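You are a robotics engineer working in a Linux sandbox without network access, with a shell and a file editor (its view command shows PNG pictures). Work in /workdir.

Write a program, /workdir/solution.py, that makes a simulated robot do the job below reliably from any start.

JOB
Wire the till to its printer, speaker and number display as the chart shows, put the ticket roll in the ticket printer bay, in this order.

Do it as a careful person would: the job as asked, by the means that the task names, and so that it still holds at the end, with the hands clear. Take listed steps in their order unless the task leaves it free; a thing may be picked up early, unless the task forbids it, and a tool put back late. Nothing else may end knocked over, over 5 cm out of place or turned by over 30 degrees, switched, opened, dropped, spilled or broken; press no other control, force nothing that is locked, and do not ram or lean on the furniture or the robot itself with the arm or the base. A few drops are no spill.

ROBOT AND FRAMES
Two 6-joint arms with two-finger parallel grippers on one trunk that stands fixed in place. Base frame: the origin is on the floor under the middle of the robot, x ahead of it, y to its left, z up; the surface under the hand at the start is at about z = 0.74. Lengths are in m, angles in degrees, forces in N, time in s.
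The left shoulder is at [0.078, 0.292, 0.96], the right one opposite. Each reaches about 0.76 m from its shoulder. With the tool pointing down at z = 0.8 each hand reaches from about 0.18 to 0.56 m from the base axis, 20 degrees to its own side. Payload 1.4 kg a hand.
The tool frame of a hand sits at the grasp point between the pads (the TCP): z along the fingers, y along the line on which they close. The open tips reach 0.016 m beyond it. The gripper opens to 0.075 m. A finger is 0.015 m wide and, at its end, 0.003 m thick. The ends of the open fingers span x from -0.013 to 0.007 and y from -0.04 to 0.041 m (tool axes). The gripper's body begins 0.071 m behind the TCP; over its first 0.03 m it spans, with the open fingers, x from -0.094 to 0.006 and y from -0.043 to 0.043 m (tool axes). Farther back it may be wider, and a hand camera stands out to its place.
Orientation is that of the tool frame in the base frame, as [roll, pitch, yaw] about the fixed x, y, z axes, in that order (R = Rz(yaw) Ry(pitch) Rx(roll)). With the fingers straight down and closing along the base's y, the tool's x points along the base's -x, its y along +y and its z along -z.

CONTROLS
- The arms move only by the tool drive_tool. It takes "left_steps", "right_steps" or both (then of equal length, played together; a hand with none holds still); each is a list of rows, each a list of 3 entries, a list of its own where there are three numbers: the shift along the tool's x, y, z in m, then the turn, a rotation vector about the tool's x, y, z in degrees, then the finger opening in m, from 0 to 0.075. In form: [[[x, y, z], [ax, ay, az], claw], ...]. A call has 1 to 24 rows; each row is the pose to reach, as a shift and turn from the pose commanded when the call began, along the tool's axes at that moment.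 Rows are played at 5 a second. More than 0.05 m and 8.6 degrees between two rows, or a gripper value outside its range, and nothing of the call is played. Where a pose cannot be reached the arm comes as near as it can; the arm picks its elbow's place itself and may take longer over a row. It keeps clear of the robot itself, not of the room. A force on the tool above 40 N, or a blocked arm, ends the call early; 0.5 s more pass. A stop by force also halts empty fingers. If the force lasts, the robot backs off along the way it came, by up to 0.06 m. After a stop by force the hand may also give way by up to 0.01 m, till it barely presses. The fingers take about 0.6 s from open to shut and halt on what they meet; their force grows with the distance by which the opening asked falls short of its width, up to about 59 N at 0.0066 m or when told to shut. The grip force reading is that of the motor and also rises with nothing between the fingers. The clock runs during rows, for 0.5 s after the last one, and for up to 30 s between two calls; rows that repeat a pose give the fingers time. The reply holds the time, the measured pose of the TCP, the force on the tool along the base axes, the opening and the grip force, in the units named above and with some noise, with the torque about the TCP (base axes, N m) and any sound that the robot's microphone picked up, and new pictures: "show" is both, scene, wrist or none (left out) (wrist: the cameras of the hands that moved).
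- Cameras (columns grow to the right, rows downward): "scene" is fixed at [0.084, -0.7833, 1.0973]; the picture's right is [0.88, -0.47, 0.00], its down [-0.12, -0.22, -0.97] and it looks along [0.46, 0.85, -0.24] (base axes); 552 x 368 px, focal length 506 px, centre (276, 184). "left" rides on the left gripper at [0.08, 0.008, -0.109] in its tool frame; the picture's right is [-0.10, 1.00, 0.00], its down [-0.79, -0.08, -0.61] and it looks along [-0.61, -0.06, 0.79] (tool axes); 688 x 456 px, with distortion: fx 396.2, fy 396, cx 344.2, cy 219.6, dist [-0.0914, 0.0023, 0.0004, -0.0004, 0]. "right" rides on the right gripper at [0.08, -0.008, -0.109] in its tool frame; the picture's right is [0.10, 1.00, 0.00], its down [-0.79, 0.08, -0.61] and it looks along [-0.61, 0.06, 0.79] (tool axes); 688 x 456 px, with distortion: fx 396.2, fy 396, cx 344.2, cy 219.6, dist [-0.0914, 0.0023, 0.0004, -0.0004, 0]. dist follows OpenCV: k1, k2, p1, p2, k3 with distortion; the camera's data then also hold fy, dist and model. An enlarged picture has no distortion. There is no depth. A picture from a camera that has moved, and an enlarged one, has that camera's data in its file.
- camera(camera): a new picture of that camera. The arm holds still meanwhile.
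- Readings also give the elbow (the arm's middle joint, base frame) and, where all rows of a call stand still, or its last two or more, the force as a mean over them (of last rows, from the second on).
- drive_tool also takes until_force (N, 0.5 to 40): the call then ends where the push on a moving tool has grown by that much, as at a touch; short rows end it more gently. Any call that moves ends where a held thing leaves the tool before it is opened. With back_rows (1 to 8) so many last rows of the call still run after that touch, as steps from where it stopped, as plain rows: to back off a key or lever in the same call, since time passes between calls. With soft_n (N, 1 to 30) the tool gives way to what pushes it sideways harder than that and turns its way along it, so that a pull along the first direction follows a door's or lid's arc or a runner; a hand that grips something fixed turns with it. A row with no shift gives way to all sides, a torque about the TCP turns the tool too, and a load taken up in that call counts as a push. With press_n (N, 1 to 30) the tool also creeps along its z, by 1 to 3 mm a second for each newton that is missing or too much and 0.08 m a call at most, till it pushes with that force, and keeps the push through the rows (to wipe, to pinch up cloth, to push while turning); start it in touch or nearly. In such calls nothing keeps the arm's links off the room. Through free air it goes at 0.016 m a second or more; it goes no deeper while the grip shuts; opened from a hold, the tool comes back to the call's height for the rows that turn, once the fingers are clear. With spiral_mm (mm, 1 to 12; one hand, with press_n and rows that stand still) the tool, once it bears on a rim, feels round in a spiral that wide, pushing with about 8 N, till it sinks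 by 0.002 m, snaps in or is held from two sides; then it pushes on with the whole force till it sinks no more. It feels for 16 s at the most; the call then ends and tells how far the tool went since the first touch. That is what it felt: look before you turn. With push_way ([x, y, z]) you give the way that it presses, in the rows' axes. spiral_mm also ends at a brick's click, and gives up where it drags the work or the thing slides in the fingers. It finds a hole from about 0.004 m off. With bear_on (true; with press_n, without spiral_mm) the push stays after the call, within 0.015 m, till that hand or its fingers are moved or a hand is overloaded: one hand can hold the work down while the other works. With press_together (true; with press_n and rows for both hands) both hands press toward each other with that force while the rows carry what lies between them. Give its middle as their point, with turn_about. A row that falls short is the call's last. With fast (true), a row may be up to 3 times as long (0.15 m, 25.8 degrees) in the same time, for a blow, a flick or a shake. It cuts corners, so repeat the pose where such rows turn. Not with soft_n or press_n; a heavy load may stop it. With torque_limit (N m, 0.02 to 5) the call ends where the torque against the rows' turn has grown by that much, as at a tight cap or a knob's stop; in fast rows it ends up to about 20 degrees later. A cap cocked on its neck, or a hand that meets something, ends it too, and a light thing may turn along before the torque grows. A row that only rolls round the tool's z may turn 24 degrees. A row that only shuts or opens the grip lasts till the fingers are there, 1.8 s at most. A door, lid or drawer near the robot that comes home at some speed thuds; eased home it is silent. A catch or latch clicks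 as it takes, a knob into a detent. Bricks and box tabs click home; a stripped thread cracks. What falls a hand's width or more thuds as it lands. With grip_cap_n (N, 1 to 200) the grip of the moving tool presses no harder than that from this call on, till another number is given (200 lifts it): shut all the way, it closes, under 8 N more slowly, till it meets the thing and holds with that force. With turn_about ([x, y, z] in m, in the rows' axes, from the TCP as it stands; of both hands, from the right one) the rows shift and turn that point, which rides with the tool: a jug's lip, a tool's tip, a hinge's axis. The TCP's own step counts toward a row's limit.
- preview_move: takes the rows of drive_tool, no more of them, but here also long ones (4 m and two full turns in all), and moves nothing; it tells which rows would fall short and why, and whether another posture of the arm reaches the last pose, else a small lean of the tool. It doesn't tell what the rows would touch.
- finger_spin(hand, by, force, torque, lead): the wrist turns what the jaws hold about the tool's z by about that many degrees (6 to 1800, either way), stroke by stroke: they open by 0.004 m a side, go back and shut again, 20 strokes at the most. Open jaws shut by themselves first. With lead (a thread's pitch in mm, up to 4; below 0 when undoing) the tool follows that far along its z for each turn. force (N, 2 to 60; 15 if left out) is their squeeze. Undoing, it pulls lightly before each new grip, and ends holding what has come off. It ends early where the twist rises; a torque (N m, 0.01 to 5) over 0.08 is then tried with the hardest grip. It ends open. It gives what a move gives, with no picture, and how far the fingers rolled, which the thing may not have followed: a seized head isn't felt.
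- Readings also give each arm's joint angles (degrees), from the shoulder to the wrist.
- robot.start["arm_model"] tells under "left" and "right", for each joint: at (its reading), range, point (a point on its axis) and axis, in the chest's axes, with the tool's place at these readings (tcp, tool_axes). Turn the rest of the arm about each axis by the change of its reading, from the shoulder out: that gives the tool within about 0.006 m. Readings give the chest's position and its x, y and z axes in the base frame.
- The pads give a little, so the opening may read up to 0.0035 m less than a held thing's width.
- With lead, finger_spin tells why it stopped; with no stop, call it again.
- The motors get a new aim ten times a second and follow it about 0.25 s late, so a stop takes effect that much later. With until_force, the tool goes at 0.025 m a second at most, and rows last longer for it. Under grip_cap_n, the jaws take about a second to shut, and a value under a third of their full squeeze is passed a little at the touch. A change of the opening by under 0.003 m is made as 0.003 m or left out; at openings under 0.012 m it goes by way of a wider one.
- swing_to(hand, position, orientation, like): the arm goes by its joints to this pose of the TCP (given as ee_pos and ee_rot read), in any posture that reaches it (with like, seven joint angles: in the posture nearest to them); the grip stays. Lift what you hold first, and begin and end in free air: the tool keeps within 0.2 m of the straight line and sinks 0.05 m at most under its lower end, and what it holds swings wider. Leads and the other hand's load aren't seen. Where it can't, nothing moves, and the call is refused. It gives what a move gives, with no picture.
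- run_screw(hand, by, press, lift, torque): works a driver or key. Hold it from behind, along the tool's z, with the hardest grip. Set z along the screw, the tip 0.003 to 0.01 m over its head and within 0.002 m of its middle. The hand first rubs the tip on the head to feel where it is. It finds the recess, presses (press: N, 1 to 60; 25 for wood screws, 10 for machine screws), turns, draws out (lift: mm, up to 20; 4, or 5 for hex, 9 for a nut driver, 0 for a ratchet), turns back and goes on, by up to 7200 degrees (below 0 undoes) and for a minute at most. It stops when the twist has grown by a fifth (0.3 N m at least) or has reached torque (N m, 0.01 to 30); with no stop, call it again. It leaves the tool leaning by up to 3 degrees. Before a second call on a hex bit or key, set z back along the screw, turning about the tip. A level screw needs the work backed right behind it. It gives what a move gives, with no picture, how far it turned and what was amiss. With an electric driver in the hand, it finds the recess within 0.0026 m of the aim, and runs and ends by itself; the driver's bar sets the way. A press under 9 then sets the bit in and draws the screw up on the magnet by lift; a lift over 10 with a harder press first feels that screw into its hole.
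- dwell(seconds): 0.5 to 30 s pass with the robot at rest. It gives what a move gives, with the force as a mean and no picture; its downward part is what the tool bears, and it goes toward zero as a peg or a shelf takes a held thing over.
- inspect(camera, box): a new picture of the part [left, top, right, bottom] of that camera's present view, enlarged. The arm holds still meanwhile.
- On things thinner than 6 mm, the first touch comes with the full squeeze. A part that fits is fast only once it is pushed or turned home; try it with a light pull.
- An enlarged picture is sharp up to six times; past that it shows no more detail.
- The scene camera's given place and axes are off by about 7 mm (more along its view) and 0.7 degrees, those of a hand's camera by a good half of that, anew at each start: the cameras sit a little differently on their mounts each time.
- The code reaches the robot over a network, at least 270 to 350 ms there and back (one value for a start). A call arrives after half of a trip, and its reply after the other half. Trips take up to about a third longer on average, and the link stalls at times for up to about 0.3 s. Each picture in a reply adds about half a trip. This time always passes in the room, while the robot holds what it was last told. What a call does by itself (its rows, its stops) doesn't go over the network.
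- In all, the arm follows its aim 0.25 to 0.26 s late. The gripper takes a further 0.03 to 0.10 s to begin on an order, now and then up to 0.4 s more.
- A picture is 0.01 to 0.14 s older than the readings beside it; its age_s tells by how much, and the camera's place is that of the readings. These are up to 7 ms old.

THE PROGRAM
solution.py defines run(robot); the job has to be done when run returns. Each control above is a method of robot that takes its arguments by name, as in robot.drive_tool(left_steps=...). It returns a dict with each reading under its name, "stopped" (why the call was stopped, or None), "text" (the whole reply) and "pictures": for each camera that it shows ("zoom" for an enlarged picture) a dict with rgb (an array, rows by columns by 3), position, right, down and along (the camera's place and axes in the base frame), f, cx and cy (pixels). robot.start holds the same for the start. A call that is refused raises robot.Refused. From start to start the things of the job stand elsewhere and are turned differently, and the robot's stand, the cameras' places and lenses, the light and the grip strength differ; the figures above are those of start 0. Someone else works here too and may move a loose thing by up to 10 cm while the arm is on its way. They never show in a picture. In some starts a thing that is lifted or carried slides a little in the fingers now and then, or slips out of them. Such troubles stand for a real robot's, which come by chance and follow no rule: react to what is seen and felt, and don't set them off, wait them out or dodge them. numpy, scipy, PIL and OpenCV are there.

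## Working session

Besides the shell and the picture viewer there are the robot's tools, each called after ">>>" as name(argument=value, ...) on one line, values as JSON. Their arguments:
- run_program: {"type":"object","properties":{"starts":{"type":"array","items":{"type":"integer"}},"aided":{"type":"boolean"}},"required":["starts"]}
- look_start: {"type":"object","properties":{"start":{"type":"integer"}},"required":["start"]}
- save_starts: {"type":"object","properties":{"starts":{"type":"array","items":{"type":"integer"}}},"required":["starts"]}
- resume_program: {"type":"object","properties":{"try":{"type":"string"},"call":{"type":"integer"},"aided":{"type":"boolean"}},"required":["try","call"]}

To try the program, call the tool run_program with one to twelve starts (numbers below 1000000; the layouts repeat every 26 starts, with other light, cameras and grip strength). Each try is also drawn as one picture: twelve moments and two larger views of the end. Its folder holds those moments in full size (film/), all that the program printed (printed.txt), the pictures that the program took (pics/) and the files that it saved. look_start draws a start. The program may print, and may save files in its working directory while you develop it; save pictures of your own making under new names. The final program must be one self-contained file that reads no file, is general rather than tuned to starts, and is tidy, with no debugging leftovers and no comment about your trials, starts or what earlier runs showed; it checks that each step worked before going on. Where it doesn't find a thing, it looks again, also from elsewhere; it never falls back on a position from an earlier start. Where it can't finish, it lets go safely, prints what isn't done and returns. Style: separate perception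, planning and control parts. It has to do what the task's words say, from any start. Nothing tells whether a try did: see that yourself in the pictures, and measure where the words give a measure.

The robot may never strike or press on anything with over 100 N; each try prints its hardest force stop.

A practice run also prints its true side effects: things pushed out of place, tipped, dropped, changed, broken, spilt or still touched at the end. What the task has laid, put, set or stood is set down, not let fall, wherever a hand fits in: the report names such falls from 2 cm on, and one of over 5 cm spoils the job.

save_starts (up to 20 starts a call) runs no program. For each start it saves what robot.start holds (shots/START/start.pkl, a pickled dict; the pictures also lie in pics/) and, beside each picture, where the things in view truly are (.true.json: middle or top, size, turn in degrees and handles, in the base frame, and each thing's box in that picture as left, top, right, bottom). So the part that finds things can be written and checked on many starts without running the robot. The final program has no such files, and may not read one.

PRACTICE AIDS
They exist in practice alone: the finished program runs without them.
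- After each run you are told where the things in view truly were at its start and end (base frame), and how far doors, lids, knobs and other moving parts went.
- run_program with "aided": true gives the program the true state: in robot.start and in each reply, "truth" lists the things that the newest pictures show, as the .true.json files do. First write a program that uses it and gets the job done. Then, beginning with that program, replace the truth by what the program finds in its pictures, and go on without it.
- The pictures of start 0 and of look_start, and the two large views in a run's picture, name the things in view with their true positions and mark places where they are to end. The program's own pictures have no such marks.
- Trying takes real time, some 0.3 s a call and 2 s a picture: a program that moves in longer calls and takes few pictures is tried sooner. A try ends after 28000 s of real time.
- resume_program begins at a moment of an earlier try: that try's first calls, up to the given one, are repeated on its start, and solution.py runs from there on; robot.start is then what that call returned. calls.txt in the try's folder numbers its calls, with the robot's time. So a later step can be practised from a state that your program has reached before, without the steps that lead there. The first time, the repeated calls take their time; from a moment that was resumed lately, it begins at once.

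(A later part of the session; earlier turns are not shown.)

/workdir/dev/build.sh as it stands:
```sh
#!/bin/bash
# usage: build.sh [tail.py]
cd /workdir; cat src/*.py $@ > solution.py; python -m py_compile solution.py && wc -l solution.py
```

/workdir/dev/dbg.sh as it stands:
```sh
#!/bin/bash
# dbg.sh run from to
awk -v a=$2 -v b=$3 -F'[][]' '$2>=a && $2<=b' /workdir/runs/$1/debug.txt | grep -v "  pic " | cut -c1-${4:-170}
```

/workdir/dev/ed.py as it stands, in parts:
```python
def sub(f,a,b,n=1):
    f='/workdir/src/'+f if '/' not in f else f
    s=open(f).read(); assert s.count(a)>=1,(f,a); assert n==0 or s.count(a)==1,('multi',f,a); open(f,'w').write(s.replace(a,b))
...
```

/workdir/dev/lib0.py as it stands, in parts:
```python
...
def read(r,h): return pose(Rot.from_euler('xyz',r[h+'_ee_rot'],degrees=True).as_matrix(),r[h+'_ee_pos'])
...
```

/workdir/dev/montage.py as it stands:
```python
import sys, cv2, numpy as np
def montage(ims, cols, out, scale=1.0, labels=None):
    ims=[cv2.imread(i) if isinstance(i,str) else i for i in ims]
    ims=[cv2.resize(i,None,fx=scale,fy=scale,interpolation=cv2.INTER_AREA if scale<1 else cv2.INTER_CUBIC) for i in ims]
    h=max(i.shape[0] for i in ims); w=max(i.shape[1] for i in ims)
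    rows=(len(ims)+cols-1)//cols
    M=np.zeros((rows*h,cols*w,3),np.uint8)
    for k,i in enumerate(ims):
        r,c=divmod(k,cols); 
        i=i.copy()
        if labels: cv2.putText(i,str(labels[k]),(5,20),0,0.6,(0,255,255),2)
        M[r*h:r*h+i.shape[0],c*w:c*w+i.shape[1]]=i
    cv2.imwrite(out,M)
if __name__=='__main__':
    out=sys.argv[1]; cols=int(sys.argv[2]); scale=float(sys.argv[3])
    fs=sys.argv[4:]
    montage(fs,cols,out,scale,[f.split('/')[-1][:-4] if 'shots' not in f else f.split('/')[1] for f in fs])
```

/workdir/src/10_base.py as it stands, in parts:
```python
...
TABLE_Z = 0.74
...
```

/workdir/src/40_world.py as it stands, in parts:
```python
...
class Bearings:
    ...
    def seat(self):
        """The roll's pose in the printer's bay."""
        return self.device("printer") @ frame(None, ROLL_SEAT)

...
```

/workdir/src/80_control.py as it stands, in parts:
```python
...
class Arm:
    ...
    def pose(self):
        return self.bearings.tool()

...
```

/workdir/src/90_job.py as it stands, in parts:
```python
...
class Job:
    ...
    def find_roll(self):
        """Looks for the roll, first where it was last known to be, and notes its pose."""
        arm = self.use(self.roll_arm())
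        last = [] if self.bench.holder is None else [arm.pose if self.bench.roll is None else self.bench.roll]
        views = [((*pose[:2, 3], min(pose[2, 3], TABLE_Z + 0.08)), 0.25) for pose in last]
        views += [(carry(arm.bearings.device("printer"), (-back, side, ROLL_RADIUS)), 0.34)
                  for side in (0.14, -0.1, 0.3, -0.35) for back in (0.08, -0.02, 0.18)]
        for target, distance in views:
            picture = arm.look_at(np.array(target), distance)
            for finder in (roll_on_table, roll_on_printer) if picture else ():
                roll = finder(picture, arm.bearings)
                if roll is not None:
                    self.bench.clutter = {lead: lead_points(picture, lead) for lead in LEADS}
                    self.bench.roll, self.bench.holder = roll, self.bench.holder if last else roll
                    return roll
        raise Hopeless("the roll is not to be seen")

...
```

```bash
cd /workdir; for s in 5 2 4; do echo == $s; dev/dbg.sh 023_start$s 12 200 200; done
```

```text
== 5
[12]   roll_on_table ('(426,477,773.4,h140)', 'lean 0', array([-148.8,  125.2,  -75.6])) [84. 84. 84.] [([0.437, 0.485, 0.773], 52.0, 2)]
[12] >>> mode 3
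[13] ROLL PICK (426,477,773.4,h140) lean 0 side tilt 20
[16]   roll near (425,477,773.2,h140) [ 1.4  1.  -0.1  0.2  0.  -0.1] [100. 100.] [([0.437, 0.485, 0.773], 52.0, 2)]
[18]   roll near (426,476,772.9,h140) [-1.7  0.6 -0.3  0.2 -0.  -0.2] [100. 100.] [([0.437, 0.485, 0.773], 52.0, 2)]
[20]   roll near (425,476,772.8,h140) [ 0.2  0.1 -0.1  0.   0.   0. ] [100. 100.] [([0.437, 0.485, 0.773], 52.0, 2)]
[26] >>> dropped
[29]   roll_on_table None [] [([0.59, 0.364, 0.86], 144.0, 39)]
[29]   roll_on_printer None [] [([0.59, 0.364, 0.86], 144.0, 39)]
[32]   roll_on_table None [] [([0.59, 0.364, 0.86], 144.0, 39)]
[32]   roll_on_printer ('(575,359,863.7,h50)', 'lean 46', array([ 3.1, 10.7, 14.7])) [10. 19. 91. 92. 91. 91. 92. 92. 19. 34. 20. 34.] [([0.59, 0.364, 0.86], 144.0, 39)]
[32] >>> Trying again, as the left hand cannot take the roll.
[32] >>> Going on, though the left arm cannot reach.
[35]   roll_on_table None [] [([0.59, 0.364, 0.86], 144.0, 39)]
[35]   roll_on_printer None [] [([0.59, 0.364, 0.86], 144.0, 39)]
[38]   roll_on_table None [] [([0.59, 0.364, 0.86], 144.0, 39)]
[38]   roll_on_printer ('(575,357,864.1,h54)', 'lean 34', array([ 3.2,  8.7, 15.1])) [41. 20. 89. 93. 92. 92. 93. 96. 29. 21. 19. 21.] [([0.59, 0.364, 0.86], 144.0, 39)]
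[39] ROLL PICK (575,357,864.1,h54) lean 34 girth tilt 50
[42]   roll near (581,354,862.7,h53) [ 0.8 -5.6  2.2  0.2  0.  -0.5] [83.2 83.2] [([0.59, 0.364, 0.86], 144.0, 39)]
[44]   roll near (581,352,861.8,h53) [-1.7 -1.7  0.1 -0.4 -0.  -0.7] [87.3 87.3] [([0.59, 0.364, 0.86], 144.0, 39)]
[46]   roll near (581,353,862.1,h55) [ 0.8  0.3  0.1 -2.4  0.   1.6] [85.2 85.2] [([0.59, 0.364, 0.86], 144.0, 39)]
[51]    ! [] stopped in row 5 (left hand): the held thing left the tool; the commanded pose is now the measured one
[52] >>> Trying again, as the left arm did not get there: stopped in row 5 (left hand): the held thing left the tool; the commanded pose is now the measured one.
[57]   roll_on_table None [] [([0.557, 0.361, 0.862], 2.0, 90)]
[57]   roll_on_printer ('(542,349,863.9,h-106)', 'lean 90', array([-30. ,   0.2,  14.9])) [36. 31. 92. 92. 92. 92. 92. 92. 92. 92. 92. 92. 36. 31. 92. 92. 92. 92. 92. 92. 92. 92. 92. 92.] [([0.557, 0.
[58] ROLL PICK (542,349,863.9,h-106) lean 90 girth tilt 10
[61]   roll near (542,351,864.5,h-106) [-1.9  0.5 -0.1  0.7  0.  -0.6] [50.  85.3] [([0.557, 0.361, 0.862], 2.0, 90)]
[63]   roll near (543,349,864.4,h-106) [ 1.7 -0.  -1.3  0.7  0.  -0.5] [100. 100.] [([0.557, 0.361, 0.862], 2.0, 90)]
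[65]   roll near (544,348,864.5,h-106) [ 0.5  0.  -0.6  0.7  0.  -0.5] [ 45. 100.] [([0.557, 0.361, 0.862], 2.0, 90)]
[77]   roll_on_table ('(426,411,768.5,h17)', 'lean 0', array([-147.8,   59.2,  -80.5])) [100. 100.  75.] [([0.437, 0.419, 0.769], 108.0, 172)]
[78] ROLL PICK (426,411,768.5,h17) lean 0 side tilt 20
[81]   roll near (425,411,769.8,h16) [-1.   0.1  1.3 -0.1 -0.  -0.5] [100. 100.] [([0.437, 0.419, 0.769], 108.0, 172)]
[83]   roll near (425,410,769.2,h16) [-0.4 -0.4 -0.7 -0.1  0.  -0. ] [97.1 97.1] [([0.437, 0.419, 0.769], 108.0, 172)]
[85]   roll near (425,410,769.2,h16) [ 0.1  0.1  0.  -0.  -0.  -0.1] [85.6 85.6] [([0.437, 0.419, 0.769], 108.0, 172)]
[91]   bay False [0. 0. 0. 0. 0. 0.]
[91]   roll near (512,351,883.8,h179) [ 1.3  0.   0.1 -0.1 -0.  -0. ] [100. 100.] [([0.524, 0.362, 0.884], 90.0, 177)]
[93]   bay True [ 1.4 -0.4 -0.6 -0.   0.  -0.1]
[93]   roll near (575,349,885.5,h179) [ 0.2 -0.1  0.3 -0.1 -0.   0. ] [100. 100.] [([0.586, 0.362, 0.884], 90.0, 178)]
[93]   roll at [ 0.7  1.7 36.5] held [ 1.2  0.  22.2] w 0.0435 f [-3.5, 0.1, -2.7] tilt 25
[95]   bay True [ 0.4 -0.2 -0.5 -0.   0.  -0.1]
[95]   roll near (575,347,885.2,h179) [-0.3 -0.1 -0.2 -0.1 -0.  -0. ] [100. 100.] [([0.586, 0.359, 0.884], 90.0, 177)]
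[95]   roll at [ 0.5 -0.5 36.2] held [ 0.9  0.  21.9] w 0.0435 f [-4.1, -0.4, -2.5] tilt 25
[96]   roll at [-0.5  0.  13.9] held [ 0.9  0.  21.9] w 0.0435 f [-0.4, 0.7, 0.0] tilt 25
[97]   roll at [-1.3  0.2 -0. ] held [ 0.9  0.  21.9] w 0.0435 f [4.1, -0.3, 6.6] tilt 25
[102]   roll_on_table None [] [([0.586, 0.359, 0.849], 90.0, 175)]
[102]   roll_on_printer None [] [([0.586, 0.359, 0.849], 90.0, 175)]
[105]   roll_on_table None [] [([0.586, 0.359, 0.849], 90.0, 175)]
[105]   roll_on_printer ('(573,351,852.2,h-1)', 'lean 0', array([-1.7,  3.1,  3.2])) [98. 98. 60. 55. 56. 56. 55. 55. 98. 27. 52. 34.] [([0.586, 0.359, 0.849], 90.0, 175)]
[105] >>> True
== 2
[12]   roll_on_table ('(450,443,774.7,h42)', 'lean 0', array([-88.3, 132.1, -74.3])) [89. 89. 32. 26.] [([0.448, 0.442, 0.773], 132.0, 2)]
[12] >>> mode 1
[13] ROLL PICK (450,443,774.7,h42) lean 0 side tilt 20
[16]   roll near (450,443,774.9,h42) [ 0.4 -0.4  0.2  0.1 -0.  -0.2] [96.1 98. ] [([0.448, 0.442, 0.773], 132.0, 2)]
[18]   roll near (450,444,774.3,h43) [ 0.6  1.7 -0.6  0.4 -0.   0.4] [98. 98.] [([0.448, 0.442, 0.773], 132.0, 2)]
[20]   roll near (450,444,774.1,h43) [ 0.   0.1 -0.2  0.4 -0.   0.1] [88.5 88.5] [([0.448, 0.442, 0.773], 132.0, 2)]
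[26] >>> dropped
[29]   roll_on_table None [] [([0.535, 0.304, 0.854], 90.0, 59)]
[29]   roll_on_printer None [] [([0.535, 0.304, 0.854], 90.0, 59)]
[32]   roll_on_table None [] [([0.535, 0.304, 0.854], 90.0, 59)]
[32]   roll_on_printer None [39. 18. 37. 34. 18. 11.  0. 21.  0. 21. 36. 32.] [([0.535, 0.304, 0.854], 90.0, 59)]
[35]   roll_on_table None [] [([0.535, 0.304, 0.854], 90.0, 59)]
[35]   roll_on_printer None [28. 29. 38. 51. 48. 46. 48. 46. 34. 40. 62. 59.] [([0.535, 0.304, 0.854], 90.0, 59)]
[38]   roll_on_table None [] [([0.535, 0.304, 0.854], 90.0, 59)]
[38]   roll_on_printer None [] [([0.535, 0.304, 0.854], 90.0, 59)]
[41]   roll_on_table None [] [([0.535, 0.304, 0.854], 90.0, 59)]
[41]   roll_on_printer ('(532,303,858.0,h1)', 'lean 58', array([-5.7, -7.6,  9. ])) [28.  0. 53. 53. 97. 97. 97. 97. 53. 39. 36. 43. 28.  0.  0. 28. 54. 17. 97. 95. 32. 43. 21. 17.] [([0.535, 0.304, 0
[42] ROLL PICK (532,303,858.0,h1) lean 58 girth tilt 50
[45]   roll near (534,306,856.9,h1) [ 1.8  0.9 -3.5 -0.1  0.  -0.3] [91.4 91.4] [([0.535, 0.304, 0.854], 90.0, 59)]
[47]   roll near (535,306,856.4,h0) [ 0.3 -0.5 -0.2 -1.  -0.  -1.2] [92.2 92.3] [([0.535, 0.304, 0.854], 90.0, 59)]
[49]   roll near (534,306,856.0,h-1) [-0.4 -0.5 -0.1 -2.7  0.  -2.4] [91.5 92.3] [([0.535, 0.304, 0.854], 90.0, 59)]
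[60]   roll_on_table ('(389,518,771.0,h74)', 'lean 0', array([-149.4,  207.7,  -78. ])) [92. 92. 32. 32.] [([0.388, 0.516, 0.769], 164.0, 8)]
[61] ROLL PICK (389,518,771.0,h74) lean 0 side tilt 20
[64]   roll near (389,519,771.1,h74) [ 0.6  0.   0.1  0.2  0.  -0.2] [96.1 96.1] [([0.388, 0.516, 0.769], 164.0, 8)]
[66]   roll near (388,520,770.7,h74) [ 1.   1.  -0.4  0.4 -0.   0.3] [93.1 93.1] [([0.388, 0.516, 0.769], 164.0, 8)]
[68]   roll near (388,520,770.4,h74) [ 0.1 -0.  -0.4  0.3  0.  -0. ] [85.6 85.6] [([0.388, 0.516, 0.769], 164.0, 8)]
[74]   bay False [0. 0. 0. 0. 0. 0.]
[74]   roll near (473,311,885.5,h180) [ 0.8  0.2 -0.5 -0.1 -0.   0.2] [82.  82.6] [([0.473, 0.312, 0.885], 90.0, 13)]
[76]   bay True [ 0.1 -0.4 -0.3 -0.   0.  -0.1]
[76]   roll near (537,310,885.4,h179) [-0.   0.1  0.8  0.  -0.   0.1] [100.   98.8] [([0.537, 0.311, 0.884], 90.0, 13)]
[76]   roll at [-0.   0.9 36.4] held [ 1.7  0.  22.2] w 0.0435 f [-3.7, 0.7, -1.6] tilt 25
[77]   roll at [-1.6 -0.4 11.6] held [ 1.7  0.  22.2] w 0.0435 f [0.6, 0.4, 0.3] tilt 25
[78]   roll at [-1.3  0.3  0.4] held [ 1.7  0.  22.2] w 0.0435 f [-2.2, -0.2, 4.4] tilt 25
[83]   roll_on_table None [] [([0.538, 0.308, 0.849], 90.0, 8)]
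[83]   roll_on_printer None [] [([0.538, 0.308, 0.849], 90.0, 8)]
[86]   roll_on_table None [] [([0.538, 0.308, 0.849], 90.0, 8)]
[86]   roll_on_printer ('(536,309,851.6,h-1)', 'lean 0', array([-1.3, -0.5,  2.6])) [68. 67. 33. 18. 44. 40. 28. 31. 25. 41. 24. 35.] [([0.538, 0.308, 0.849], 90.0, 8)]
[86] >>> True
== 4
[12]   roll_on_table ('(440,447,775.3,h167)', 'lean 0', array([-96.1, 188.9, -73.7])) [100.  86.  80.  35.] [([0.441, 0.448, 0.773], -103.0, 2)]
[12] >>> mode 2
[13] ROLL PICK (440,447,775.3,h167) lean 0 side tilt 20
[16]   roll near (440,448,774.8,h166) [-0.2 -0.8 -0.5 -0.   0.  -0.1] [100. 100.] [([0.441, 0.448, 0.773], -103.0, 2)]
[18]   roll near (441,447,774.4,h166) [-0.7  1.1 -0.5  0.  -0.  -0.2] [100. 100.] [([0.441, 0.448, 0.773], -103.0, 2)]
[20]   roll near (441,447,774.0,h166) [-0.4 -0.1 -0.3 -0.   0.   0.1] [90.4 90.4] [([0.441, 0.448, 0.773], -103.0, 2)]
[26] >>> dropped
[29]   roll_on_table None [] [([0.532, 0.261, 0.849], -90.0, 23)]
[29]   roll_on_printer None [] [([0.532, 0.261, 0.849], -90.0, 23)]
[32]   roll_on_table None [] [([0.532, 0.261, 0.849], -90.0, 23)]
[32]   roll_on_printer ('(530,259,850.7,h-0)', 'lean 0', array([-5.9,  0.8,  1.7])) [75. 75. 27. 25. 28. 28. 22. 38. 57. 38. 53. 42.] [([0.532, 0.261, 0.849], -90.0, 23)]
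[32] >>> True
```

```bash
cd /workdir; python dev/montage.py dev/m0.png 3 0.8 runs/023_start7/v0055.jpg runs/023_start7/v0058.jpg runs/023_start2/v0029.jpg runs/023_start2/v0032.jpg runs/023_start2/v0083.jpg runs/023_start2/v0086.jpg; cat dev/t_seat.py; cat dev/replay.py; cat dev/src.py
```

```text
exec(open('/workdir/dev/src.py').read())
import re
SP=np.array([6*MM,4*MM,3*MM,2*DEG,3*DEG,3*DEG])
for run in sys.argv[1:]:
    done=[(int(m[1]),Port(m[3],[l for l in LEADS if l.colour==m[2]][0])) for m in re.finditer(r'\[(\d+)\] Plugged the (\w+) lead into the (\w+)',open(f'runs/{run}/printed.txt').read())]
    for i,r,c,h,P,B,seen in replay(run):
        if c=='zoom' or r[h+'_width']<0.07: continue
        b=B[h];dd=b.doubts(P)
        for k,port in done:
            if k>i: continue
            home=b.socket(port);mid=carry(home,port.lead.middle);eye=P.pose[:3,3]
            if not P.holds(P.pixels(mid),20) or dd[port.device]>8*MM: continue
            tt=inverse(b.tool())
            l=carry(tt,mid)-carry(tt,eye)
            ang=np.degrees(np.arctan2(-l[0],l[2]))
            if ang>31: continue
            pose,sh=fit_plug(P,port.lead,home,SP,4*MM)
            el=np.degrees(np.arccos(abs(unit(mid-eye)@home[:3,0])))
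            print(run,i,h[0],port.lead.colour,port.device,'d %.2f off-axis %.0f doubt %.1f share %.2f'%(np.linalg.norm(mid-eye),el,dd[port.device]/MM,sh),gap(home,pose)[:3]/MM)
def load(run):
  L=pickle.load(open(f'/workdir/runs/{run}/log.pkl','rb'))
  for r in L:
    for d in (r.get('pictures') or {}).values():
      if d['rgb'].ndim<3: d['rgb']=cv2.imdecode(d['rgb'],1)
  return L
def replay(run):
  L=load(run)
  kin={h:Kinematics(L[0],h) for h in HANDS}
  pics=[Picture(L[0]['pictures'][c]) for c in ('scene','left','right')]
  row,sc=find_row(pics); B={h:Bearings(kin[h],row) for h in HANDS}
  for i,r in enumerate(L):
    if 'left_ee_pos' in r:
      for h in HANDS: B[h].note_reading(rtool(r,h),np.radians(r[h+'_joint angles'])[kin[h].moving])
      last=r
    for c,d in r.get('pictures',{}).items():
      if c=='scene' or (c=='zoom' and r.get('tag')=='side'): continue
      h=c if c!='zoom' else min(HANDS,key=lambda h:np.linalg.norm(np.subtract(last[h+'_ee_pos'],d['position'])))
      P=Picture(d)
      B[h].learn_from(B['left' if h=='right' else 'right'])
      seen=P.marks=B[h].observe(P,last[h+'_width'])
      yield i,r,c,h,P,B,seen
def bgr(P): return np.ascontiguousarray(P.rgb[...,::-1].astype(np.uint8))
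def dots(im,px,col=(0,255,255),r=1):
    for p in px: cv2.circle(im,(int(round(p[0]*16)),int(round(p[1]*16))),int(r*16),col,-1,cv2.LINE_AA,4)
def draw_plug(im,P,lead,pose,col=(0,255,255),r=1):
    pts,_=plug_outline(lead,carry(inverse(pose),P.pose[:3,3]))
    dots(im,P.pixels(carry(pose,pts)),col,r)
    dots(im,P.pixels(carry(pose,[[lead.tip,0,0]])),(255,0,255),2*r)
def dump(W):
  for k,v in W.part.items():
    if k=='play' or (k in DEVICES and k not in W.found): continue
    sc=U if k=='mount' else (np.array([MM,MM,DEG]) if k in DEVICES else DEG)
    print('  ',k,W.state[v]/sc,np.sqrt(np.diag(W.covariance))[v]/sc)
import os
os.environ['OMP_NUM_THREADS']='1';os.environ['OPENBLAS_NUM_THREADS']='1'
import glob,sys,pickle,time,json
sys.path.insert(0,'/workdir/dev')
from montage import montage
for _f in sorted(glob.glob('/workdir/src/*.py')): exec(compile(open(_f).read(),_f,'exec'))
np.set_printoptions(suppress=True,linewidth=200,precision=2)
U=np.array([MM]*3+[DEG]*3)
def rtool(r,h): return frame(Rotation.from_euler('xyz',r[h+'_ee_rot'],degrees=True).as_matrix(),r[h+'_ee_pos'])
def truths(s):
    L={}
    for ss in (s%26,s%26+26):
      if ss<40:
       for c in ['scene','left','right']:
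        for t in json.load(open(f'/workdir/shots/{ss}/pics/000_{c}.true.json'))['things']: L[(t['name'],str(t.get('centre')))]=t
    return list(L.values())
exec(open('/workdir/dev/replay.py').read())
```

View /workdir/dev/m0.png

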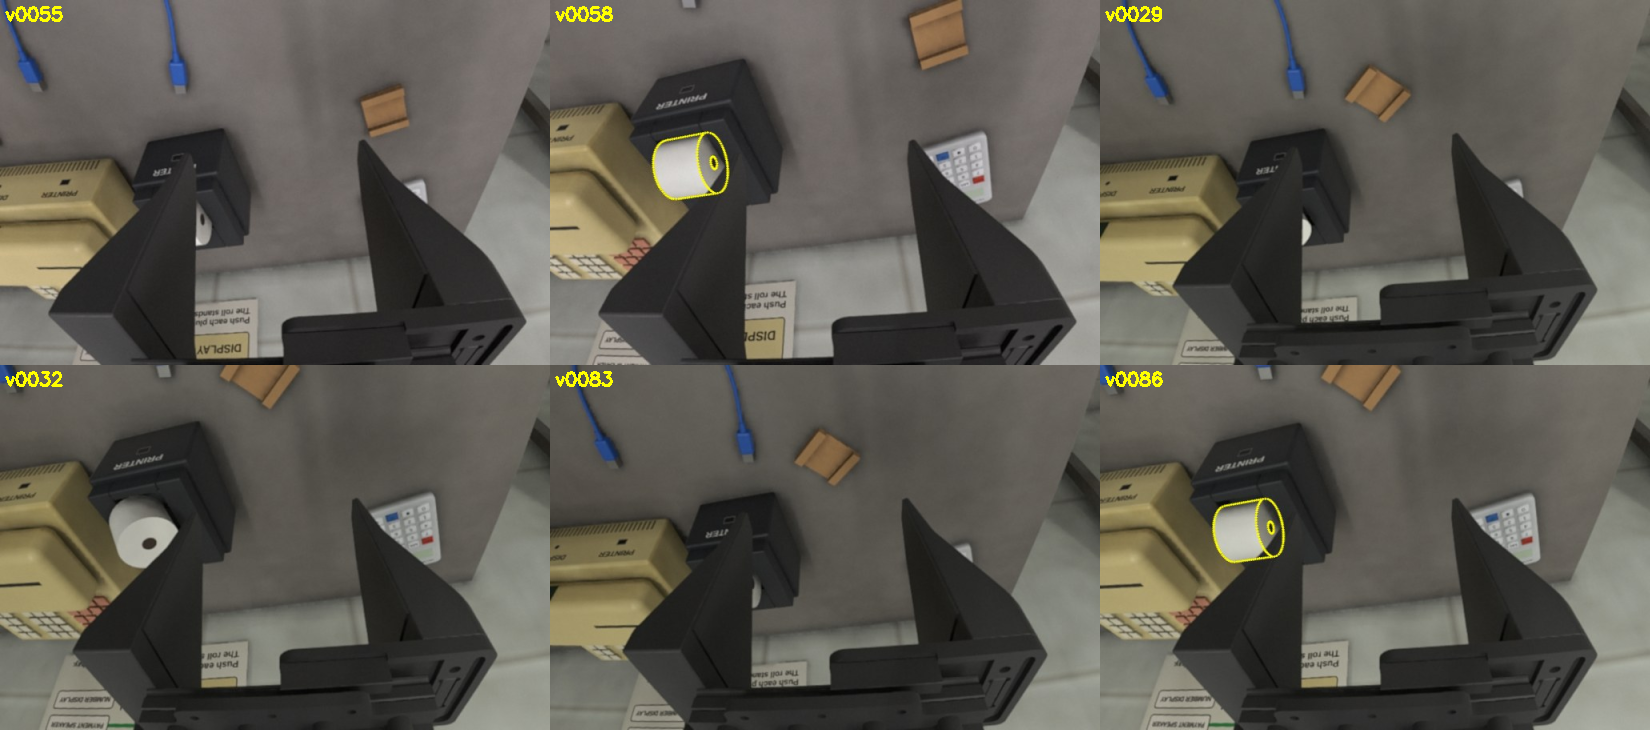

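```bash
cd /workdir; cat dev/ed.py; python - <<'P'
exec(open('dev/ed.py').read())
sub('src/90_job.py','''        last = [] if self.bench.holder is None else [arm.pose if self.bench.roll is None else self.bench.roll]
        views = [((*pose[:2, 3], min(pose[2, 3], TABLE_Z + 0.08)), 0.25) for pose in last]
''','''        seat = arm.bearings.seat()
        last = [] if self.bench.holder is None else [arm.pose if self.bench.roll is None else self.bench.roll, seat]
        views = [((*pose[:2, 3], min(pose[2, 3], seat[2, 3])), 0.25) for pose in last]
''')
P
dev/build.sh dev/logger.py
```

```text
def sub(f,a,b,n=1):
    f='/workdir/src/'+f if '/' not in f else f
    s=open(f).read(); assert s.count(a)>=1,(f,a); assert n==0 or s.count(a)==1,('multi',f,a); open(f,'w').write(s.replace(a,b))
def cut(f,a,b,new):
    "replace from a up to (not incl.) b; b=None: to end"
    f='/workdir/src/'+f if '/' not in f else f
    s=open(f).read(); assert s.count(a)==1,(f,a,s.count(a)); i=s.index(a); j=len(s) if b is None else s.index(b,i+1)
    open(f,'w').write(s[:i]+new+s[j:])
2263 solution.py
```

>>> run_program(starts=[11,12,13,14,15,18,19,20,21,22,23,1], aided=true)

```text
start 11: the program ran to its end; ended at 598 s after 423 calls; force stops 0; side effects: none; picture: runs/024_start11/film.png
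truly, at the start (base frame, m): blue lead middle [0.341, 0.206, 0.743]; blue plug middle [0.453, 0.144, 0.746], turned -77.0 degrees; blue plug middle [0.415, 0.31, 0.746], turned -77.0 degrees; green lead middle [0.343, -0.042, 0.743]; green plug middle [0.4, 0.042, 0.746], turned -74.0 degrees; green plug middle [0.436, -0.083, 0.746], turned -74.0 degrees; red lead middle [0.291, -0.051, 0.743]; red plug middle [0.386, 0.144, 0.747], turned -78.0 degrees; red plug middle [0.448, -0.198, 0.746], turned -80.0 degrees; ticket roll middle [0.554, 0.474, 0.773], turned -10.0 degrees; ticket printer bay top [0.584, 0.36, 0.82], turned -90.0 degrees; roll holder middle [0.554, 0.474, 0.745], turned -10.0 degrees; cream till middle [0.676, 0.109, 0.808], turned -88.0 degrees
truly, at the end (base frame, m): blue lead middle [0.42, 0.279, 0.763]; blue plug middle [0.5, 0.194, 0.785], turned -88.0 degrees; blue plug middle [0.523, 0.36, 0.785], turned -90.0 degrees; green lead middle [0.438, -0.067, 0.777]; green plug middle [0.506, 0.004, 0.785], turned -88.0 degrees; green plug middle [0.523, -0.13, 0.785], turned -90.0 degrees; red lead middle [0.387, -0.096, 0.757]; red plug middle [0.502, 0.084, 0.785], turned -88.0 degrees; red plug middle [0.522, -0.265, 0.785], turned -90.0 degrees; ticket roll middle [0.585, 0.359, 0.849], turned -90.0 degrees; ticket printer bay top [0.584, 0.36, 0.82], turned -90.0 degrees; roll holder middle [0.553, 0.474, 0.745], turned -10.0 degrees
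[45] Plugged the blue lead into the printer.
[91] Plugged the blue lead into the till.
[143] Plugged the green lead into the speaker.
[189] Plugged the green lead into the till.
[243] Plugged the red lead into the display.
[264] Trying again, as the red plug is not below the fingers.
[292] Trying again, as the red plug is not below the fingers.
[314] Trying again, as the red plug is not below the fingers.
[360] Plugged the red lead into the till.
[423] The job is done.
[423] real time 756 cpu 46

start 12: the program ran to its end; ended at 412 s after 276 calls; force stops 0; side effects: none; picture: runs/024_start12/film.png
truly, at the start (base frame, m): blue lead middle [0.378, 0.068, 0.743]; blue plug middle [0.469, -0.023, 0.746], turned -93.0 degrees; blue plug middle [0.478, 0.147, 0.746], turned -93.0 degrees; green lead middle [0.319, -0.267, 0.743]; green plug middle [0.401, -0.207, 0.746], turned -94.0 degrees; green plug middle [0.392, -0.337, 0.746], turned -94.0 degrees; red lead middle [0.251, -0.271, 0.739]; red plug middle [0.358, -0.084, 0.746], turned -83.0 degrees; red plug middle [0.399, -0.427, 0.746], turned -83.0 degrees; ticket roll middle [0.411, 0.349, 0.773], turned -29.0 degrees; ticket printer bay top [0.584, 0.11, 0.82], turned -90.0 degrees; roll holder middle [0.411, 0.349, 0.745], turned -29.0 degrees
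truly, at the end (base frame, m): blue lead middle [0.446, 0.018, 0.767]; blue plug middle [0.554, -0.066, 0.785], turned -92.0 degrees; blue plug middle [0.523, 0.11, 0.785], turned -90.0 degrees; green lead middle [0.42, -0.268, 0.759]; green plug middle [0.548, -0.256, 0.785], turned -92.0 degrees; green plug middle [0.399, -0.364, 0.746], turned -143.0 degrees; red lead middle [0.251, -0.271, 0.739]; red plug middle [0.358, -0.084, 0.746], turned -83.0 degrees; red plug middle [0.399, -0.427, 0.746], turned -83.0 degrees; ticket roll middle [0.411, 0.349, 0.773], turned -29.0 degrees; roll holder middle [0.411, 0.349, 0.745], turned -29.0 degrees
[54] Plugged the blue lead into the till.
[100] Plugged the blue lead into the printer.
[157] Plugged the green lead into the till.
[168] Trying again, as the right hand cannot reach the socket of the speaker.
[175] Trying again, as the left hand cannot make out the speaker.
[176] Going on, though the left arm cannot reach.
[180] Trying again, as the left hand cannot make out the speaker.
[181] Going on, though the left arm cannot reach.
[185] Trying again, as the left hand cannot make out the speaker.
[186] Going on, though the left arm cannot reach.
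[207] Trying again, as the right hand cannot make out the speaker.
[231] Trying again, as the right hand cannot make out the speaker.
[255] Trying again, as the right hand cannot make out the speaker.
[263] Trying again, as the left hand cannot make out the speaker.
[264] Going on, though the left arm cannot reach.
[268] Trying again, as the left hand cannot make out the speaker.
[269] Going on, though the left arm cannot reach.
[273] Trying again, as the left hand cannot make out the speaker.
[274] Going on, though the left arm cannot reach.
[276] Not done: wiring the till to the speaker, wiring the till to the display, putting the roll in the bay.
[276] real time 498 cpu 39

start 13: the program ran to its end; ended at 1523 s after 1181 calls; force stops 0; side effects: none; picture: runs/024_start13/film.png
truly, at the start (base frame, m): blue lead middle [0.299, 0.053, 0.743]; blue plug middle [0.366, -0.056, 0.746], turned -107.0 degrees; blue plug middle [0.415, 0.107, 0.746], turned -107.0 degrees; green lead middle [0.332, -0.249, 0.743]; green plug middle [0.416, -0.192, 0.746], turned -96.0 degrees; green plug middle [0.403, -0.321, 0.746], turned -96.0 degrees; red lead middle [0.292, -0.321, 0.742]; red plug middle [0.412, -0.143, 0.746], turned -87.0 degrees; red plug middle [0.43, -0.487, 0.746], turned -87.0 degrees; ticket roll middle [0.276, 0.21, 0.773], turned -27.0 degrees; ticket printer bay top [0.534, 0.16, 0.82], turned -90.0 degrees; roll holder middle [0.276, 0.209, 0.745], turned -27.0 degrees; cream till middle [0.628, -0.097, 0.808], turned -87.0 degrees
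truly, at the end (base frame, m): blue lead middle [0.296, 0.071, 0.743]; blue plug middle [0.367, -0.055, 0.746], turned -114.0 degrees; blue plug middle [0.403, 0.163, 0.746], turned -88.0 degrees; green lead middle [0.332, -0.249, 0.743]; green plug middle [0.416, -0.192, 0.746], turned -96.0 degrees; green plug middle [0.403, -0.321, 0.746], turned -96.0 degrees; red lead middle [0.292, -0.321, 0.742]; red plug middle [0.412, -0.143, 0.746], turned -87.0 degrees; red plug middle [0.43, -0.487, 0.746], turned -87.0 degrees; ticket roll middle [0.276, 0.21, 0.773], turned -27.0 degrees; ticket printer bay top [0.534, 0.16, 0.82], turned -90.0 degrees; roll holder middle [0.276, 0.209, 0.745], turned -27.0 degrees
[100] Trying again, as the blue plug cannot be brought to lie well.
[198] Trying again, as the blue plug cannot be brought to lie well.
[296] Trying again, as the blue plug cannot be brought to lie well.
[394] Trying again, as the blue plug cannot be brought to lie well.
[492] Trying again, as the blue plug cannot be brought to lie well.
[590] Trying again, as the blue plug cannot be brought to lie well.
[688] Trying again, as the blue plug cannot be brought to lie well.
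[786] Trying again, as the blue plug cannot be brought to lie well.
[884] Trying again, as the blue plug cannot be brought to lie well.
[982] Trying again, as the blue plug cannot be brought to lie well.
[1080] Trying again, as the blue plug cannot be brought to lie well.
[1178] Trying again, as the blue plug cannot be brought to lie well.
[1181] Not done: wiring the till to the printer, wiring the till to the speaker, wiring the till to the display, putting the roll in the bay.
[1181] real time 1554 cpu 75

start 14: the program ran to its end; ended at 532 s after 372 calls; force stops 0; side effects: none; picture: runs/024_start14/film.png
truly, at the start (base frame, m): blue lead middle [0.287, 0.283, 0.743]; blue plug middle [0.371, 0.186, 0.746], turned -97.0 degrees; blue plug middle [0.392, 0.355, 0.746], turned -97.0 degrees; green lead middle [0.298, -0.127, 0.743]; green plug middle [0.323, -0.029, 0.746], turned -54.0 degrees; green plug middle [0.399, -0.135, 0.746], turned -54.0 degrees; red lead middle [0.228, -0.098, 0.742]; red plug middle [0.373, 0.061, 0.746], turned -96.0 degrees; red plug middle [0.339, -0.283, 0.746], turned -96.0 degrees; ticket roll middle [0.468, 0.429, 0.773], turned 59.0 degrees; ticket printer bay top [0.534, 0.31, 0.82], turned -90.0 degrees; roll holder middle [0.469, 0.428, 0.745], turned 59.0 degrees; cream till middle [0.642, 0.065, 0.808], turned -87.0 degrees
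truly, at the end (base frame, m): blue lead middle [0.375, 0.227, 0.767]; blue plug middle [0.464, 0.146, 0.785], turned -87.0 degrees; blue plug middle [0.472, 0.31, 0.785], turned -90.0 degrees; green lead middle [0.397, -0.113, 0.777]; green plug middle [0.475, -0.044, 0.785], turned -87.0 degrees; green plug middle [0.473, -0.18, 0.785], turned -90.0 degrees; red lead middle [0.345, -0.144, 0.757]; red plug middle [0.469, 0.036, 0.785], turned -87.0 degrees; red plug middle [0.471, -0.315, 0.785], turned -90.0 degrees; ticket roll middle [0.534, 0.309, 0.849], turned 90.0 degrees; ticket printer bay top [0.534, 0.31, 0.82], turned -90.0 degrees; roll holder middle [0.469, 0.428, 0.745], turned 59.0 degrees
[52] Plugged the blue lead into the till.
[95] Plugged the blue lead into the printer.
[146] Plugged the green lead into the speaker.
[194] Plugged the green lead into the till.
[264] Plugged the red lead into the display.
[308] Plugged the red lead into the till.
[372] The job is done.
[372] real time 686 cpu 39

start 15: the program ran to its end; ended at 863 s after 616 calls; force stops 0; side effects: none; picture: runs/024_start15/film.png
truly, at the start (base frame, m): blue lead middle [0.273, 0.316, 0.743]; blue plug middle [0.327, 0.2, 0.746], turned -114.0 degrees; blue plug middle [0.395, 0.356, 0.746], turned -114.0 degrees; green lead middle [0.347, 0.084, 0.743]; green plug middle [0.409, 0.165, 0.746], turned -77.0 degrees; green plug middle [0.438, 0.038, 0.746], turned -77.0 degrees; red lead middle [0.286, -0.071, 0.743]; red plug middle [0.398, 0.113, 0.746], turned -84.0 degrees; red plug middle [0.43, -0.231, 0.746], turned -85.0 degrees; ticket roll middle [0.379, 0.65, 0.773], turned -125.0 degrees; ticket printer bay top [0.534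, 0.41, 0.82], turned -90.0 degrees
truly, at the end (base frame, m): blue lead middle [0.402, 0.325, 0.766]; blue plug middle [0.517, 0.246, 0.785], turned -98.0 degrees; blue plug middle [0.473, 0.41, 0.785], turned -90.0 degrees; green lead middle [0.409, -0.004, 0.772]; green plug middle [0.491, 0.058, 0.785], turned -98.0 degrees; green plug middle [0.474, -0.08, 0.785], turned -90.0 degrees; red lead middle [0.334, -0.078, 0.759]; red plug middle [0.47, 0.053, 0.753], turned -98.0 degrees; red plug middle [0.472, -0.215, 0.785], turned -90.0 degrees; ticket roll middle [0.379, 0.65, 0.773], turned -125.0 degrees; ticket printer bay top [0.534, 0.41, 0.82], turned -90.0 degrees; roll holder middle [0.379, 0.65, 0.745], turned -125.0 degrees
[54] Plugged the blue lead into the printer.
[97] Plugged the blue lead into the till.
[150] Plugged the green lead into the speaker.
[193] Plugged the green lead into the till.
[262] Trying again, as the red plug is not where it was.
[383] Plugged the red lead into the display.
[414] Trying again, as the red plug is not where it was.
[446] Trying again, as the red plug is not where it was.
[473] Trying again, as the red plug is not where it was.
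[495] Trying again, as the red plug is not where it was.
[526] Trying again, as the red plug is not where it was.
[560] Trying again, as the red plug is not where it was.
[590] Trying again, as no loose red plug is to be seen.
[614] Trying again, as no loose red plug is to be seen.
[616] Not done: wiring the till to the display, putting the roll in the bay.
[616] real time 987 cpu 79

start 18: the program ran to its end; ended at 500 s after 350 calls; force stops 0; side effects: none; picture: runs/024_start18/film.png
truly, at the start (base frame, m): blue lead middle [0.324, 0.074, 0.743]; blue plug middle [0.418, -0.013, 0.746], turned -91.0 degrees; blue plug middle [0.422, 0.157, 0.746], turned -91.0 degrees; green lead middle [0.297, -0.176, 0.743]; green plug middle [0.366, -0.102, 0.746], turned -82.0 degrees; green plug middle [0.383, -0.231, 0.746], turned -82.0 degrees; red lead middle [0.304, -0.236, 0.742]; red plug middle [0.42, -0.055, 0.746], turned -86.0 degrees; red plug middle [0.444, -0.399, 0.746], turned -86.0 degrees; ticket roll middle [0.533, 0.474, 0.773], turned 26.0 degrees; ticket printer bay top [0.584, 0.21, 0.82], turned -90.0 degrees
truly, at the end (base frame, m): blue lead middle [0.426, 0.129, 0.767]; blue plug middle [0.516, 0.045, 0.785], turned -90.0 degrees; blue plug middle [0.523, 0.21, 0.785], turned -91.0 degrees; green lead middle [0.443, -0.213, 0.777]; green plug middle [0.517, -0.145, 0.785], turned -90.0 degrees; green plug middle [0.523, -0.28, 0.785], turned -90.0 degrees; red lead middle [0.393, -0.243, 0.757]; red plug middle [0.514, -0.065, 0.785], turned -90.0 degrees; red plug middle [0.522, -0.415, 0.785], turned -90.0 degrees; ticket roll middle [0.585, 0.211, 0.849], turned 90.0 degrees; ticket printer bay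 top [0.584, 0.21, 0.82], turned -90.0 degrees; roll holder middle [0.534, 0.474, 0.745], turned 26.0 degrees
[48] Plugged the blue lead into the printer.
[94] Plugged the blue lead into the till.
[145] Plugged the green lead into the speaker.
[191] Plugged the green lead into the till.
[242] Plugged the red lead into the display.
[287] Plugged the red lead into the till.
[350] The job is done.
[350] real time 631 cpu 36

start 19: the program ran to its end; ended at 515 s after 374 calls; force stops 0; side effects: none; picture: runs/024_start19/film.png
truly, at the start (base frame, m): blue lead middle [0.36, 0.221, 0.743]; blue plug middle [0.397, 0.099, 0.746], turned -122.0 degrees; blue plug middle [0.486, 0.243, 0.746], turned -122.0 degrees; green lead middle [0.314, -0.049, 0.743]; green plug middle [0.396, 0.01, 0.746], turned -94.0 degrees; green plug middle [0.386, -0.12, 0.746], turned -94.0 degrees; red lead middle [0.256, -0.131, 0.74]; red plug middle [0.378, 0.046, 0.746], turned -88.0 degrees; red plug middle [0.391, -0.299, 0.746], turned -88.0 degrees; ticket roll middle [0.38, 0.4, 0.773], turned 80.0 degrees; ticket printer bay top [0.584, 0.31, 0.82], turned -90.0 degrees; roll holder middle [0.381, 0.4, 0.745], turned 80.0 degrees
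truly, at the end (base frame, m): blue lead middle [0.425, 0.221, 0.768]; blue plug middle [0.523, 0.31, 0.785], turned -90.0 degrees; green lead middle [0.444, -0.122, 0.776]; green plug middle [0.524, -0.18, 0.785], turned -90.0 degrees; red lead middle [0.389, -0.153, 0.757]; red plug middle [0.514, 0.02, 0.785], turned -87.0 degrees; red plug middle [0.522, -0.315, 0.785], turned -90.0 degrees; ticket roll middle [0.585, 0.31, 0.849], turned 90.0 degrees; ticket printer bay top [0.584, 0.31, 0.82], turned -90.0 degrees; roll holder middle [0.381, 0.401, 0.745], turned 80.0 degrees
[48] Plugged the blue lead into the printer.
[96] Plugged the blue lead into the till.
[150] Plugged the green lead into the speaker.
[195] Plugged the green lead into the till.
[269] Plugged the red lead into the display.
[312] Plugged the red lead into the till.
[374] The job is done.
[374] real time 665 cpu 40

start 20: the program ran to its end; ended at 906 s after 632 calls; force stops 0; side effects: none; picture: runs/024_start20/film.png
truly, at the start (base frame, m): blue lead middle [0.277, 0.095, 0.743]; blue plug middle [0.402, 0.038, 0.746], turned -68.0 degrees; blue plug middle [0.339, 0.196, 0.746], turned -68.0 degrees; green lead middle [0.243, -0.035, 0.744]; green plug middle [0.327, 0.021, 0.746], turned -96.0 degrees; green plug middle [0.313, -0.108, 0.746], turned -96.0 degrees; red lead middle [0.293, -0.226, 0.742]; red plug middle [0.41, -0.045, 0.746], turned -86.0 degrees; red plug middle [0.433, -0.39, 0.746], turned -86.0 degrees; ticket roll middle [0.534, 0.416, 0.773], turned 134.0 degrees; ticket printer bay top [0.534, 0.26, 0.82], turned -90.0 degrees; roll holder middle [0.534, 0.416, 0.745], turned 134.0 degrees
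truly, at the end (base frame, m): blue lead middle [0.403, 0.188, 0.766]; blue plug middle [0.518, 0.097, 0.785], turned -98.0 degrees; blue plug middle [0.473, 0.26, 0.785], turned -90.0 degrees; green lead middle [0.408, -0.162, 0.771]; green plug middle [0.491, -0.091, 0.785], turned -99.0 degrees; green plug middle [0.473, -0.23, 0.785], turned -90.0 degrees; red lead middle [0.351, -0.222, 0.754]; red plug middle [0.48, -0.102, 0.751], turned -151.0 degrees; red plug middle [0.471, -0.365, 0.785], turned -90.0 degrees; ticket roll middle [0.534, 0.416, 0.773], turned 134.0 degrees; ticket printer bay top [0.534, 0.26, 0.82], turned -90.0 degrees; roll holder middle [0.534, 0.416, 0.745], turned 134.0 degrees
[47] Plugged the blue lead into the printer.
[93] Plugged the blue lead into the till.
[174] Plugged the green lead into the speaker.
[238] Plugged the green lead into the till.
[295] Trying again, as the red plug is not where it was.
[343] Trying again, as the red plug is not where it was.
[391] Trying again, as the red plug is not where it was.
[496] Plugged the red lead into the display.
[518] Trying again, as no loose red plug is to be seen.
[547] Trying again, as the red plug is not where it was.
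[576] Trying again, as the red plug is not where it was.
[605] Trying again, as the red plug is not where it was.
[630] Trying again, as no loose red plug is to be seen.
[632] Not done: wiring the till to the display, putting the roll in the bay.
[632] real time 1049 cpu 79

start 21: the program ran to its end; ended at 555 s after 394 calls; force stops 0; side effects: none; picture: runs/024_start21/film.png
truly, at the start (base frame, m): blue lead middle [0.279, 0.023, 0.743]; blue plug middle [0.395, -0.032, 0.746], turned -74.0 degrees; blue plug middle [0.348, 0.131, 0.746], turned -74.0 degrees; green lead middle [0.291, -0.22, 0.743]; green plug middle [0.362, -0.146, 0.746], turned -81.0 degrees; green plug middle [0.372, -0.268, 0.746], turned -75.0 degrees; red lead middle [0.285, -0.239, 0.742]; red plug middle [0.433, -0.08, 0.746], turned -87.0 degrees; red plug middle [0.4, -0.422, 0.746], turned -98.0 degrees; ticket roll middle [0.501, 0.326, 0.773], turned 2.0 degrees; ticket printer bay top [0.534, 0.16, 0.82], turned -90.0 degrees; roll holder middle [0.501, 0.325, 0.745], turned 2.0 degrees; cream till middle [0.651, -0.106, 0.808], turned -93.0 degrees
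truly, at the end (base frame, m): blue lead middle [0.385, 0.075, 0.767]; blue plug middle [0.483, -0.008, 0.785], turned -93.0 degrees; blue plug middle [0.473, 0.16, 0.785], turned -90.0 degrees; green lead middle [0.397, -0.262, 0.777]; green plug middle [0.474, -0.198, 0.785], turned -92.0 degrees; green plug middle [0.473, -0.33, 0.785], turned -90.0 degrees; red lead middle [0.349, -0.29, 0.757]; red plug middle [0.476, -0.118, 0.785], turned -93.0 degrees; red plug middle [0.472, -0.465, 0.785], turned -90.0 degrees; ticket roll middle [0.534, 0.161, 0.849], turned -90.0 degrees; ticket printer bay top [0.534, 0.16, 0.82], turned -90.0 degrees; roll holder middle [0.501, 0.325, 0.745], turned 2.0 degrees
[49] Plugged the blue lead into the printer.
[95] Plugged the blue lead into the till.
[135] Trying again, as the green plug is held too short to go home.
[183] Plugged the green lead into the speaker.
[231] Plugged the green lead into the till.
[288] Plugged the red lead into the display.
[332] Plugged the red lead into the till.
[394] The job is done.
[394] real time 694 cpu 39

start 22: the program ran to its end; ended at 412 s after 311 calls; force stops 0; side effects: none; picture: runs/024_start22/film.png
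truly, at the start (base frame, m): blue lead middle [0.449, -0.008, 0.743]; blue plug middle [0.507, -0.122, 0.746], turned -111.0 degrees; blue plug middle [0.569, 0.036, 0.746], turned -112.0 degrees; green lead middle [0.329, -0.13, 0.743]; green plug middle [0.424, -0.097, 0.746], turned -110.0 degrees; green plug middle [0.379, -0.218, 0.746], turned -110.0 degrees; red lead middle [0.303, -0.283, 0.743]; red plug middle [0.482, -0.167, 0.746], turned -117.0 degrees; ticket roll middle [0.666, 0.086, 0.773], turned 0.0 degrees; ticket printer bay top [0.703, -0.052, 0.82], turned -135.0 degrees; cream till middle [0.612, -0.343, 0.808], turned -138.0 degrees
truly, at the end (base frame, m): blue lead middle [0.544, -0.019, 0.767]; blue plug middle [0.565, -0.154, 0.785], turned -138.0 degrees; blue plug middle [0.66, -0.009, 0.785], turned -135.0 degrees; green lead middle [0.329, -0.13, 0.743]; green plug middle [0.424, -0.097, 0.746], turned -110.0 degrees; green plug middle [0.379, -0.218, 0.746], turned -110.0 degrees; red lead middle [0.303, -0.283, 0.743]; red plug middle [0.482, -0.167, 0.746], turned -117.0 degrees; red plug middle [0.384, -0.468, 0.746], turned -89.0 degrees; ticket roll middle [0.666, 0.086, 0.773], turned 0.0 degrees; ticket printer bay top [0.703, -0.052, 0.82], turned -135.0 degrees; cream till middle [0.612, -0.343, 0.808], turned -138.0 degrees
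[90] Trying again, as the left arm did not get there: stopped in row 5 (left hand): the arm was blocked; the commanded pose is now the measured one.
[138] Plugged the blue lead into the till.
[183] Plugged the blue lead into the printer.
[220] Trying again, as the right hand cannot reach the socket of the speaker.
[249] Trying again, as the right hand cannot reach the socket of the speaker.
[278] Trying again, as the right hand cannot reach the socket of the speaker.
[307] Trying again, as the right hand cannot reach the socket of the speaker.
[311] Not done: wiring the till to the speaker, wiring the till to the display, putting the roll in the bay.
[311] real time 526 cpu 26

start 23: the program ran to its end; ended at 564 s after 379 calls; force stops 0; side effects: none; picture: runs/024_start23/film.png
truly, at the start (base frame, m): blue lead middle [0.364, 0.031, 0.743]; blue plug middle [0.401, -0.091, 0.746], turned -121.0 degrees; blue plug middle [0.49, 0.054, 0.746], turned -122.0 degrees; green lead middle [0.323, -0.259, 0.743]; green plug middle [0.414, -0.207, 0.746], turned -102.0 degrees; green plug middle [0.386, -0.334, 0.746], turned -102.0 degrees; red lead middle [0.284, -0.4, 0.742]; red plug middle [0.341, -0.193, 0.746], turned -69.0 degrees; red plug middle [0.467, -0.514, 0.746], turned -69.0 degrees; ticket roll middle [0.362, 0.329, 0.773], turned -65.0 degrees; ticket printer bay top [0.584, 0.11, 0.82], turned -90.0 degrees; roll holder middle [0.362, 0.328, 0.745], turned -65.0 degrees; cream till middle [0.703, -0.164, 0.808], turned -93.0 degrees
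truly, at the end (base frame, m): blue lead middle [0.437, 0.022, 0.767]; blue plug middle [0.535, -0.065, 0.785], turned -93.0 degrees; green lead middle [0.446, -0.32, 0.777]; green plug middle [0.525, -0.254, 0.785], turned -93.0 degrees; green plug middle [0.523, -0.38, 0.785], turned -90.0 degrees; red lead middle [0.398, -0.344, 0.757]; red plug middle [0.527, -0.174, 0.785], turned -93.0 degrees; red plug middle [0.522, -0.515, 0.785], turned -90.0 degrees; ticket roll middle [0.584, 0.11, 0.849], turned -90.0 degrees; ticket printer bay top [0.584, 0.11, 0.82], turned -90.0 degrees; roll holder middle [0.362, 0.329, 0.745], turned -65.0 degrees
[63] Plugged the blue lead into the printer.
[108] Plugged the blue lead into the till.
[169] Plugged the green lead into the speaker.
[212] Plugged the green lead into the till.
[267] Plugged the red lead into the display.
[311] Plugged the red lead into the till.
[379] The job is done.
[379] real time 686 cpu 39

start 1: the program ran to its end; ended at 542 s after 372 calls; force stops 0; side effects: none; picture: runs/024_start1/film.png
truly, at the start (base frame, m): blue lead middle [0.395, 0.258, 0.743]; blue plug middle [0.465, 0.151, 0.746], turned -105.0 degrees; blue plug middle [0.509, 0.316, 0.746], turned -105.0 degrees; green lead middle [0.353, -0.106, 0.743]; green plug middle [0.425, -0.034, 0.746], turned -85.0 degrees; green plug middle [0.437, -0.163, 0.746], turned -85.0 degrees; red lead middle [0.213, -0.141, 0.72]; red plug middle [0.344, 0.022, 0.746], turned -94.0 degrees; red plug middle [0.322, -0.321, 0.747], turned -93.0 degrees; ticket roll middle [0.495, 0.435, 0.773], turned 15.0 degrees; ticket printer bay top [0.584, 0.21, 0.82], turned -90.0 degrees; roll holder middle [0.495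, 0.435, 0.745], turned 15.0 degrees
truly, at the end (base frame, m): blue lead middle [0.42, 0.122, 0.768]; blue plug middle [0.498, 0.032, 0.785], turned -85.0 degrees; blue plug middle [0.523, 0.21, 0.785], turned -90.0 degrees; green lead middle [0.441, -0.223, 0.776]; green plug middle [0.515, -0.157, 0.785], turned -85.0 degrees; green plug middle [0.523, -0.28, 0.785], turned -90.0 degrees; red lead middle [0.386, -0.254, 0.757]; red plug middle [0.506, -0.077, 0.785], turned -85.0 degrees; red plug middle [0.522, -0.415, 0.785], turned -90.0 degrees; ticket roll middle [0.585, 0.211, 0.849], turned -90.0 degrees; ticket printer bay top [0.584, 0.21, 0.82], turned -90.0 degrees; roll holder middle [0.495, 0.435, 0.745], turned 15.0 degrees
[51] Plugged the blue lead into the till.
[94] Plugged the blue lead into the printer.
[147] Plugged the green lead into the speaker.
[193] Plugged the green lead into the till.
[264] Plugged the red lead into the display.
[306] Plugged the red lead into the till.
[372] The job is done.
[372] real time 679 cpu 39
```

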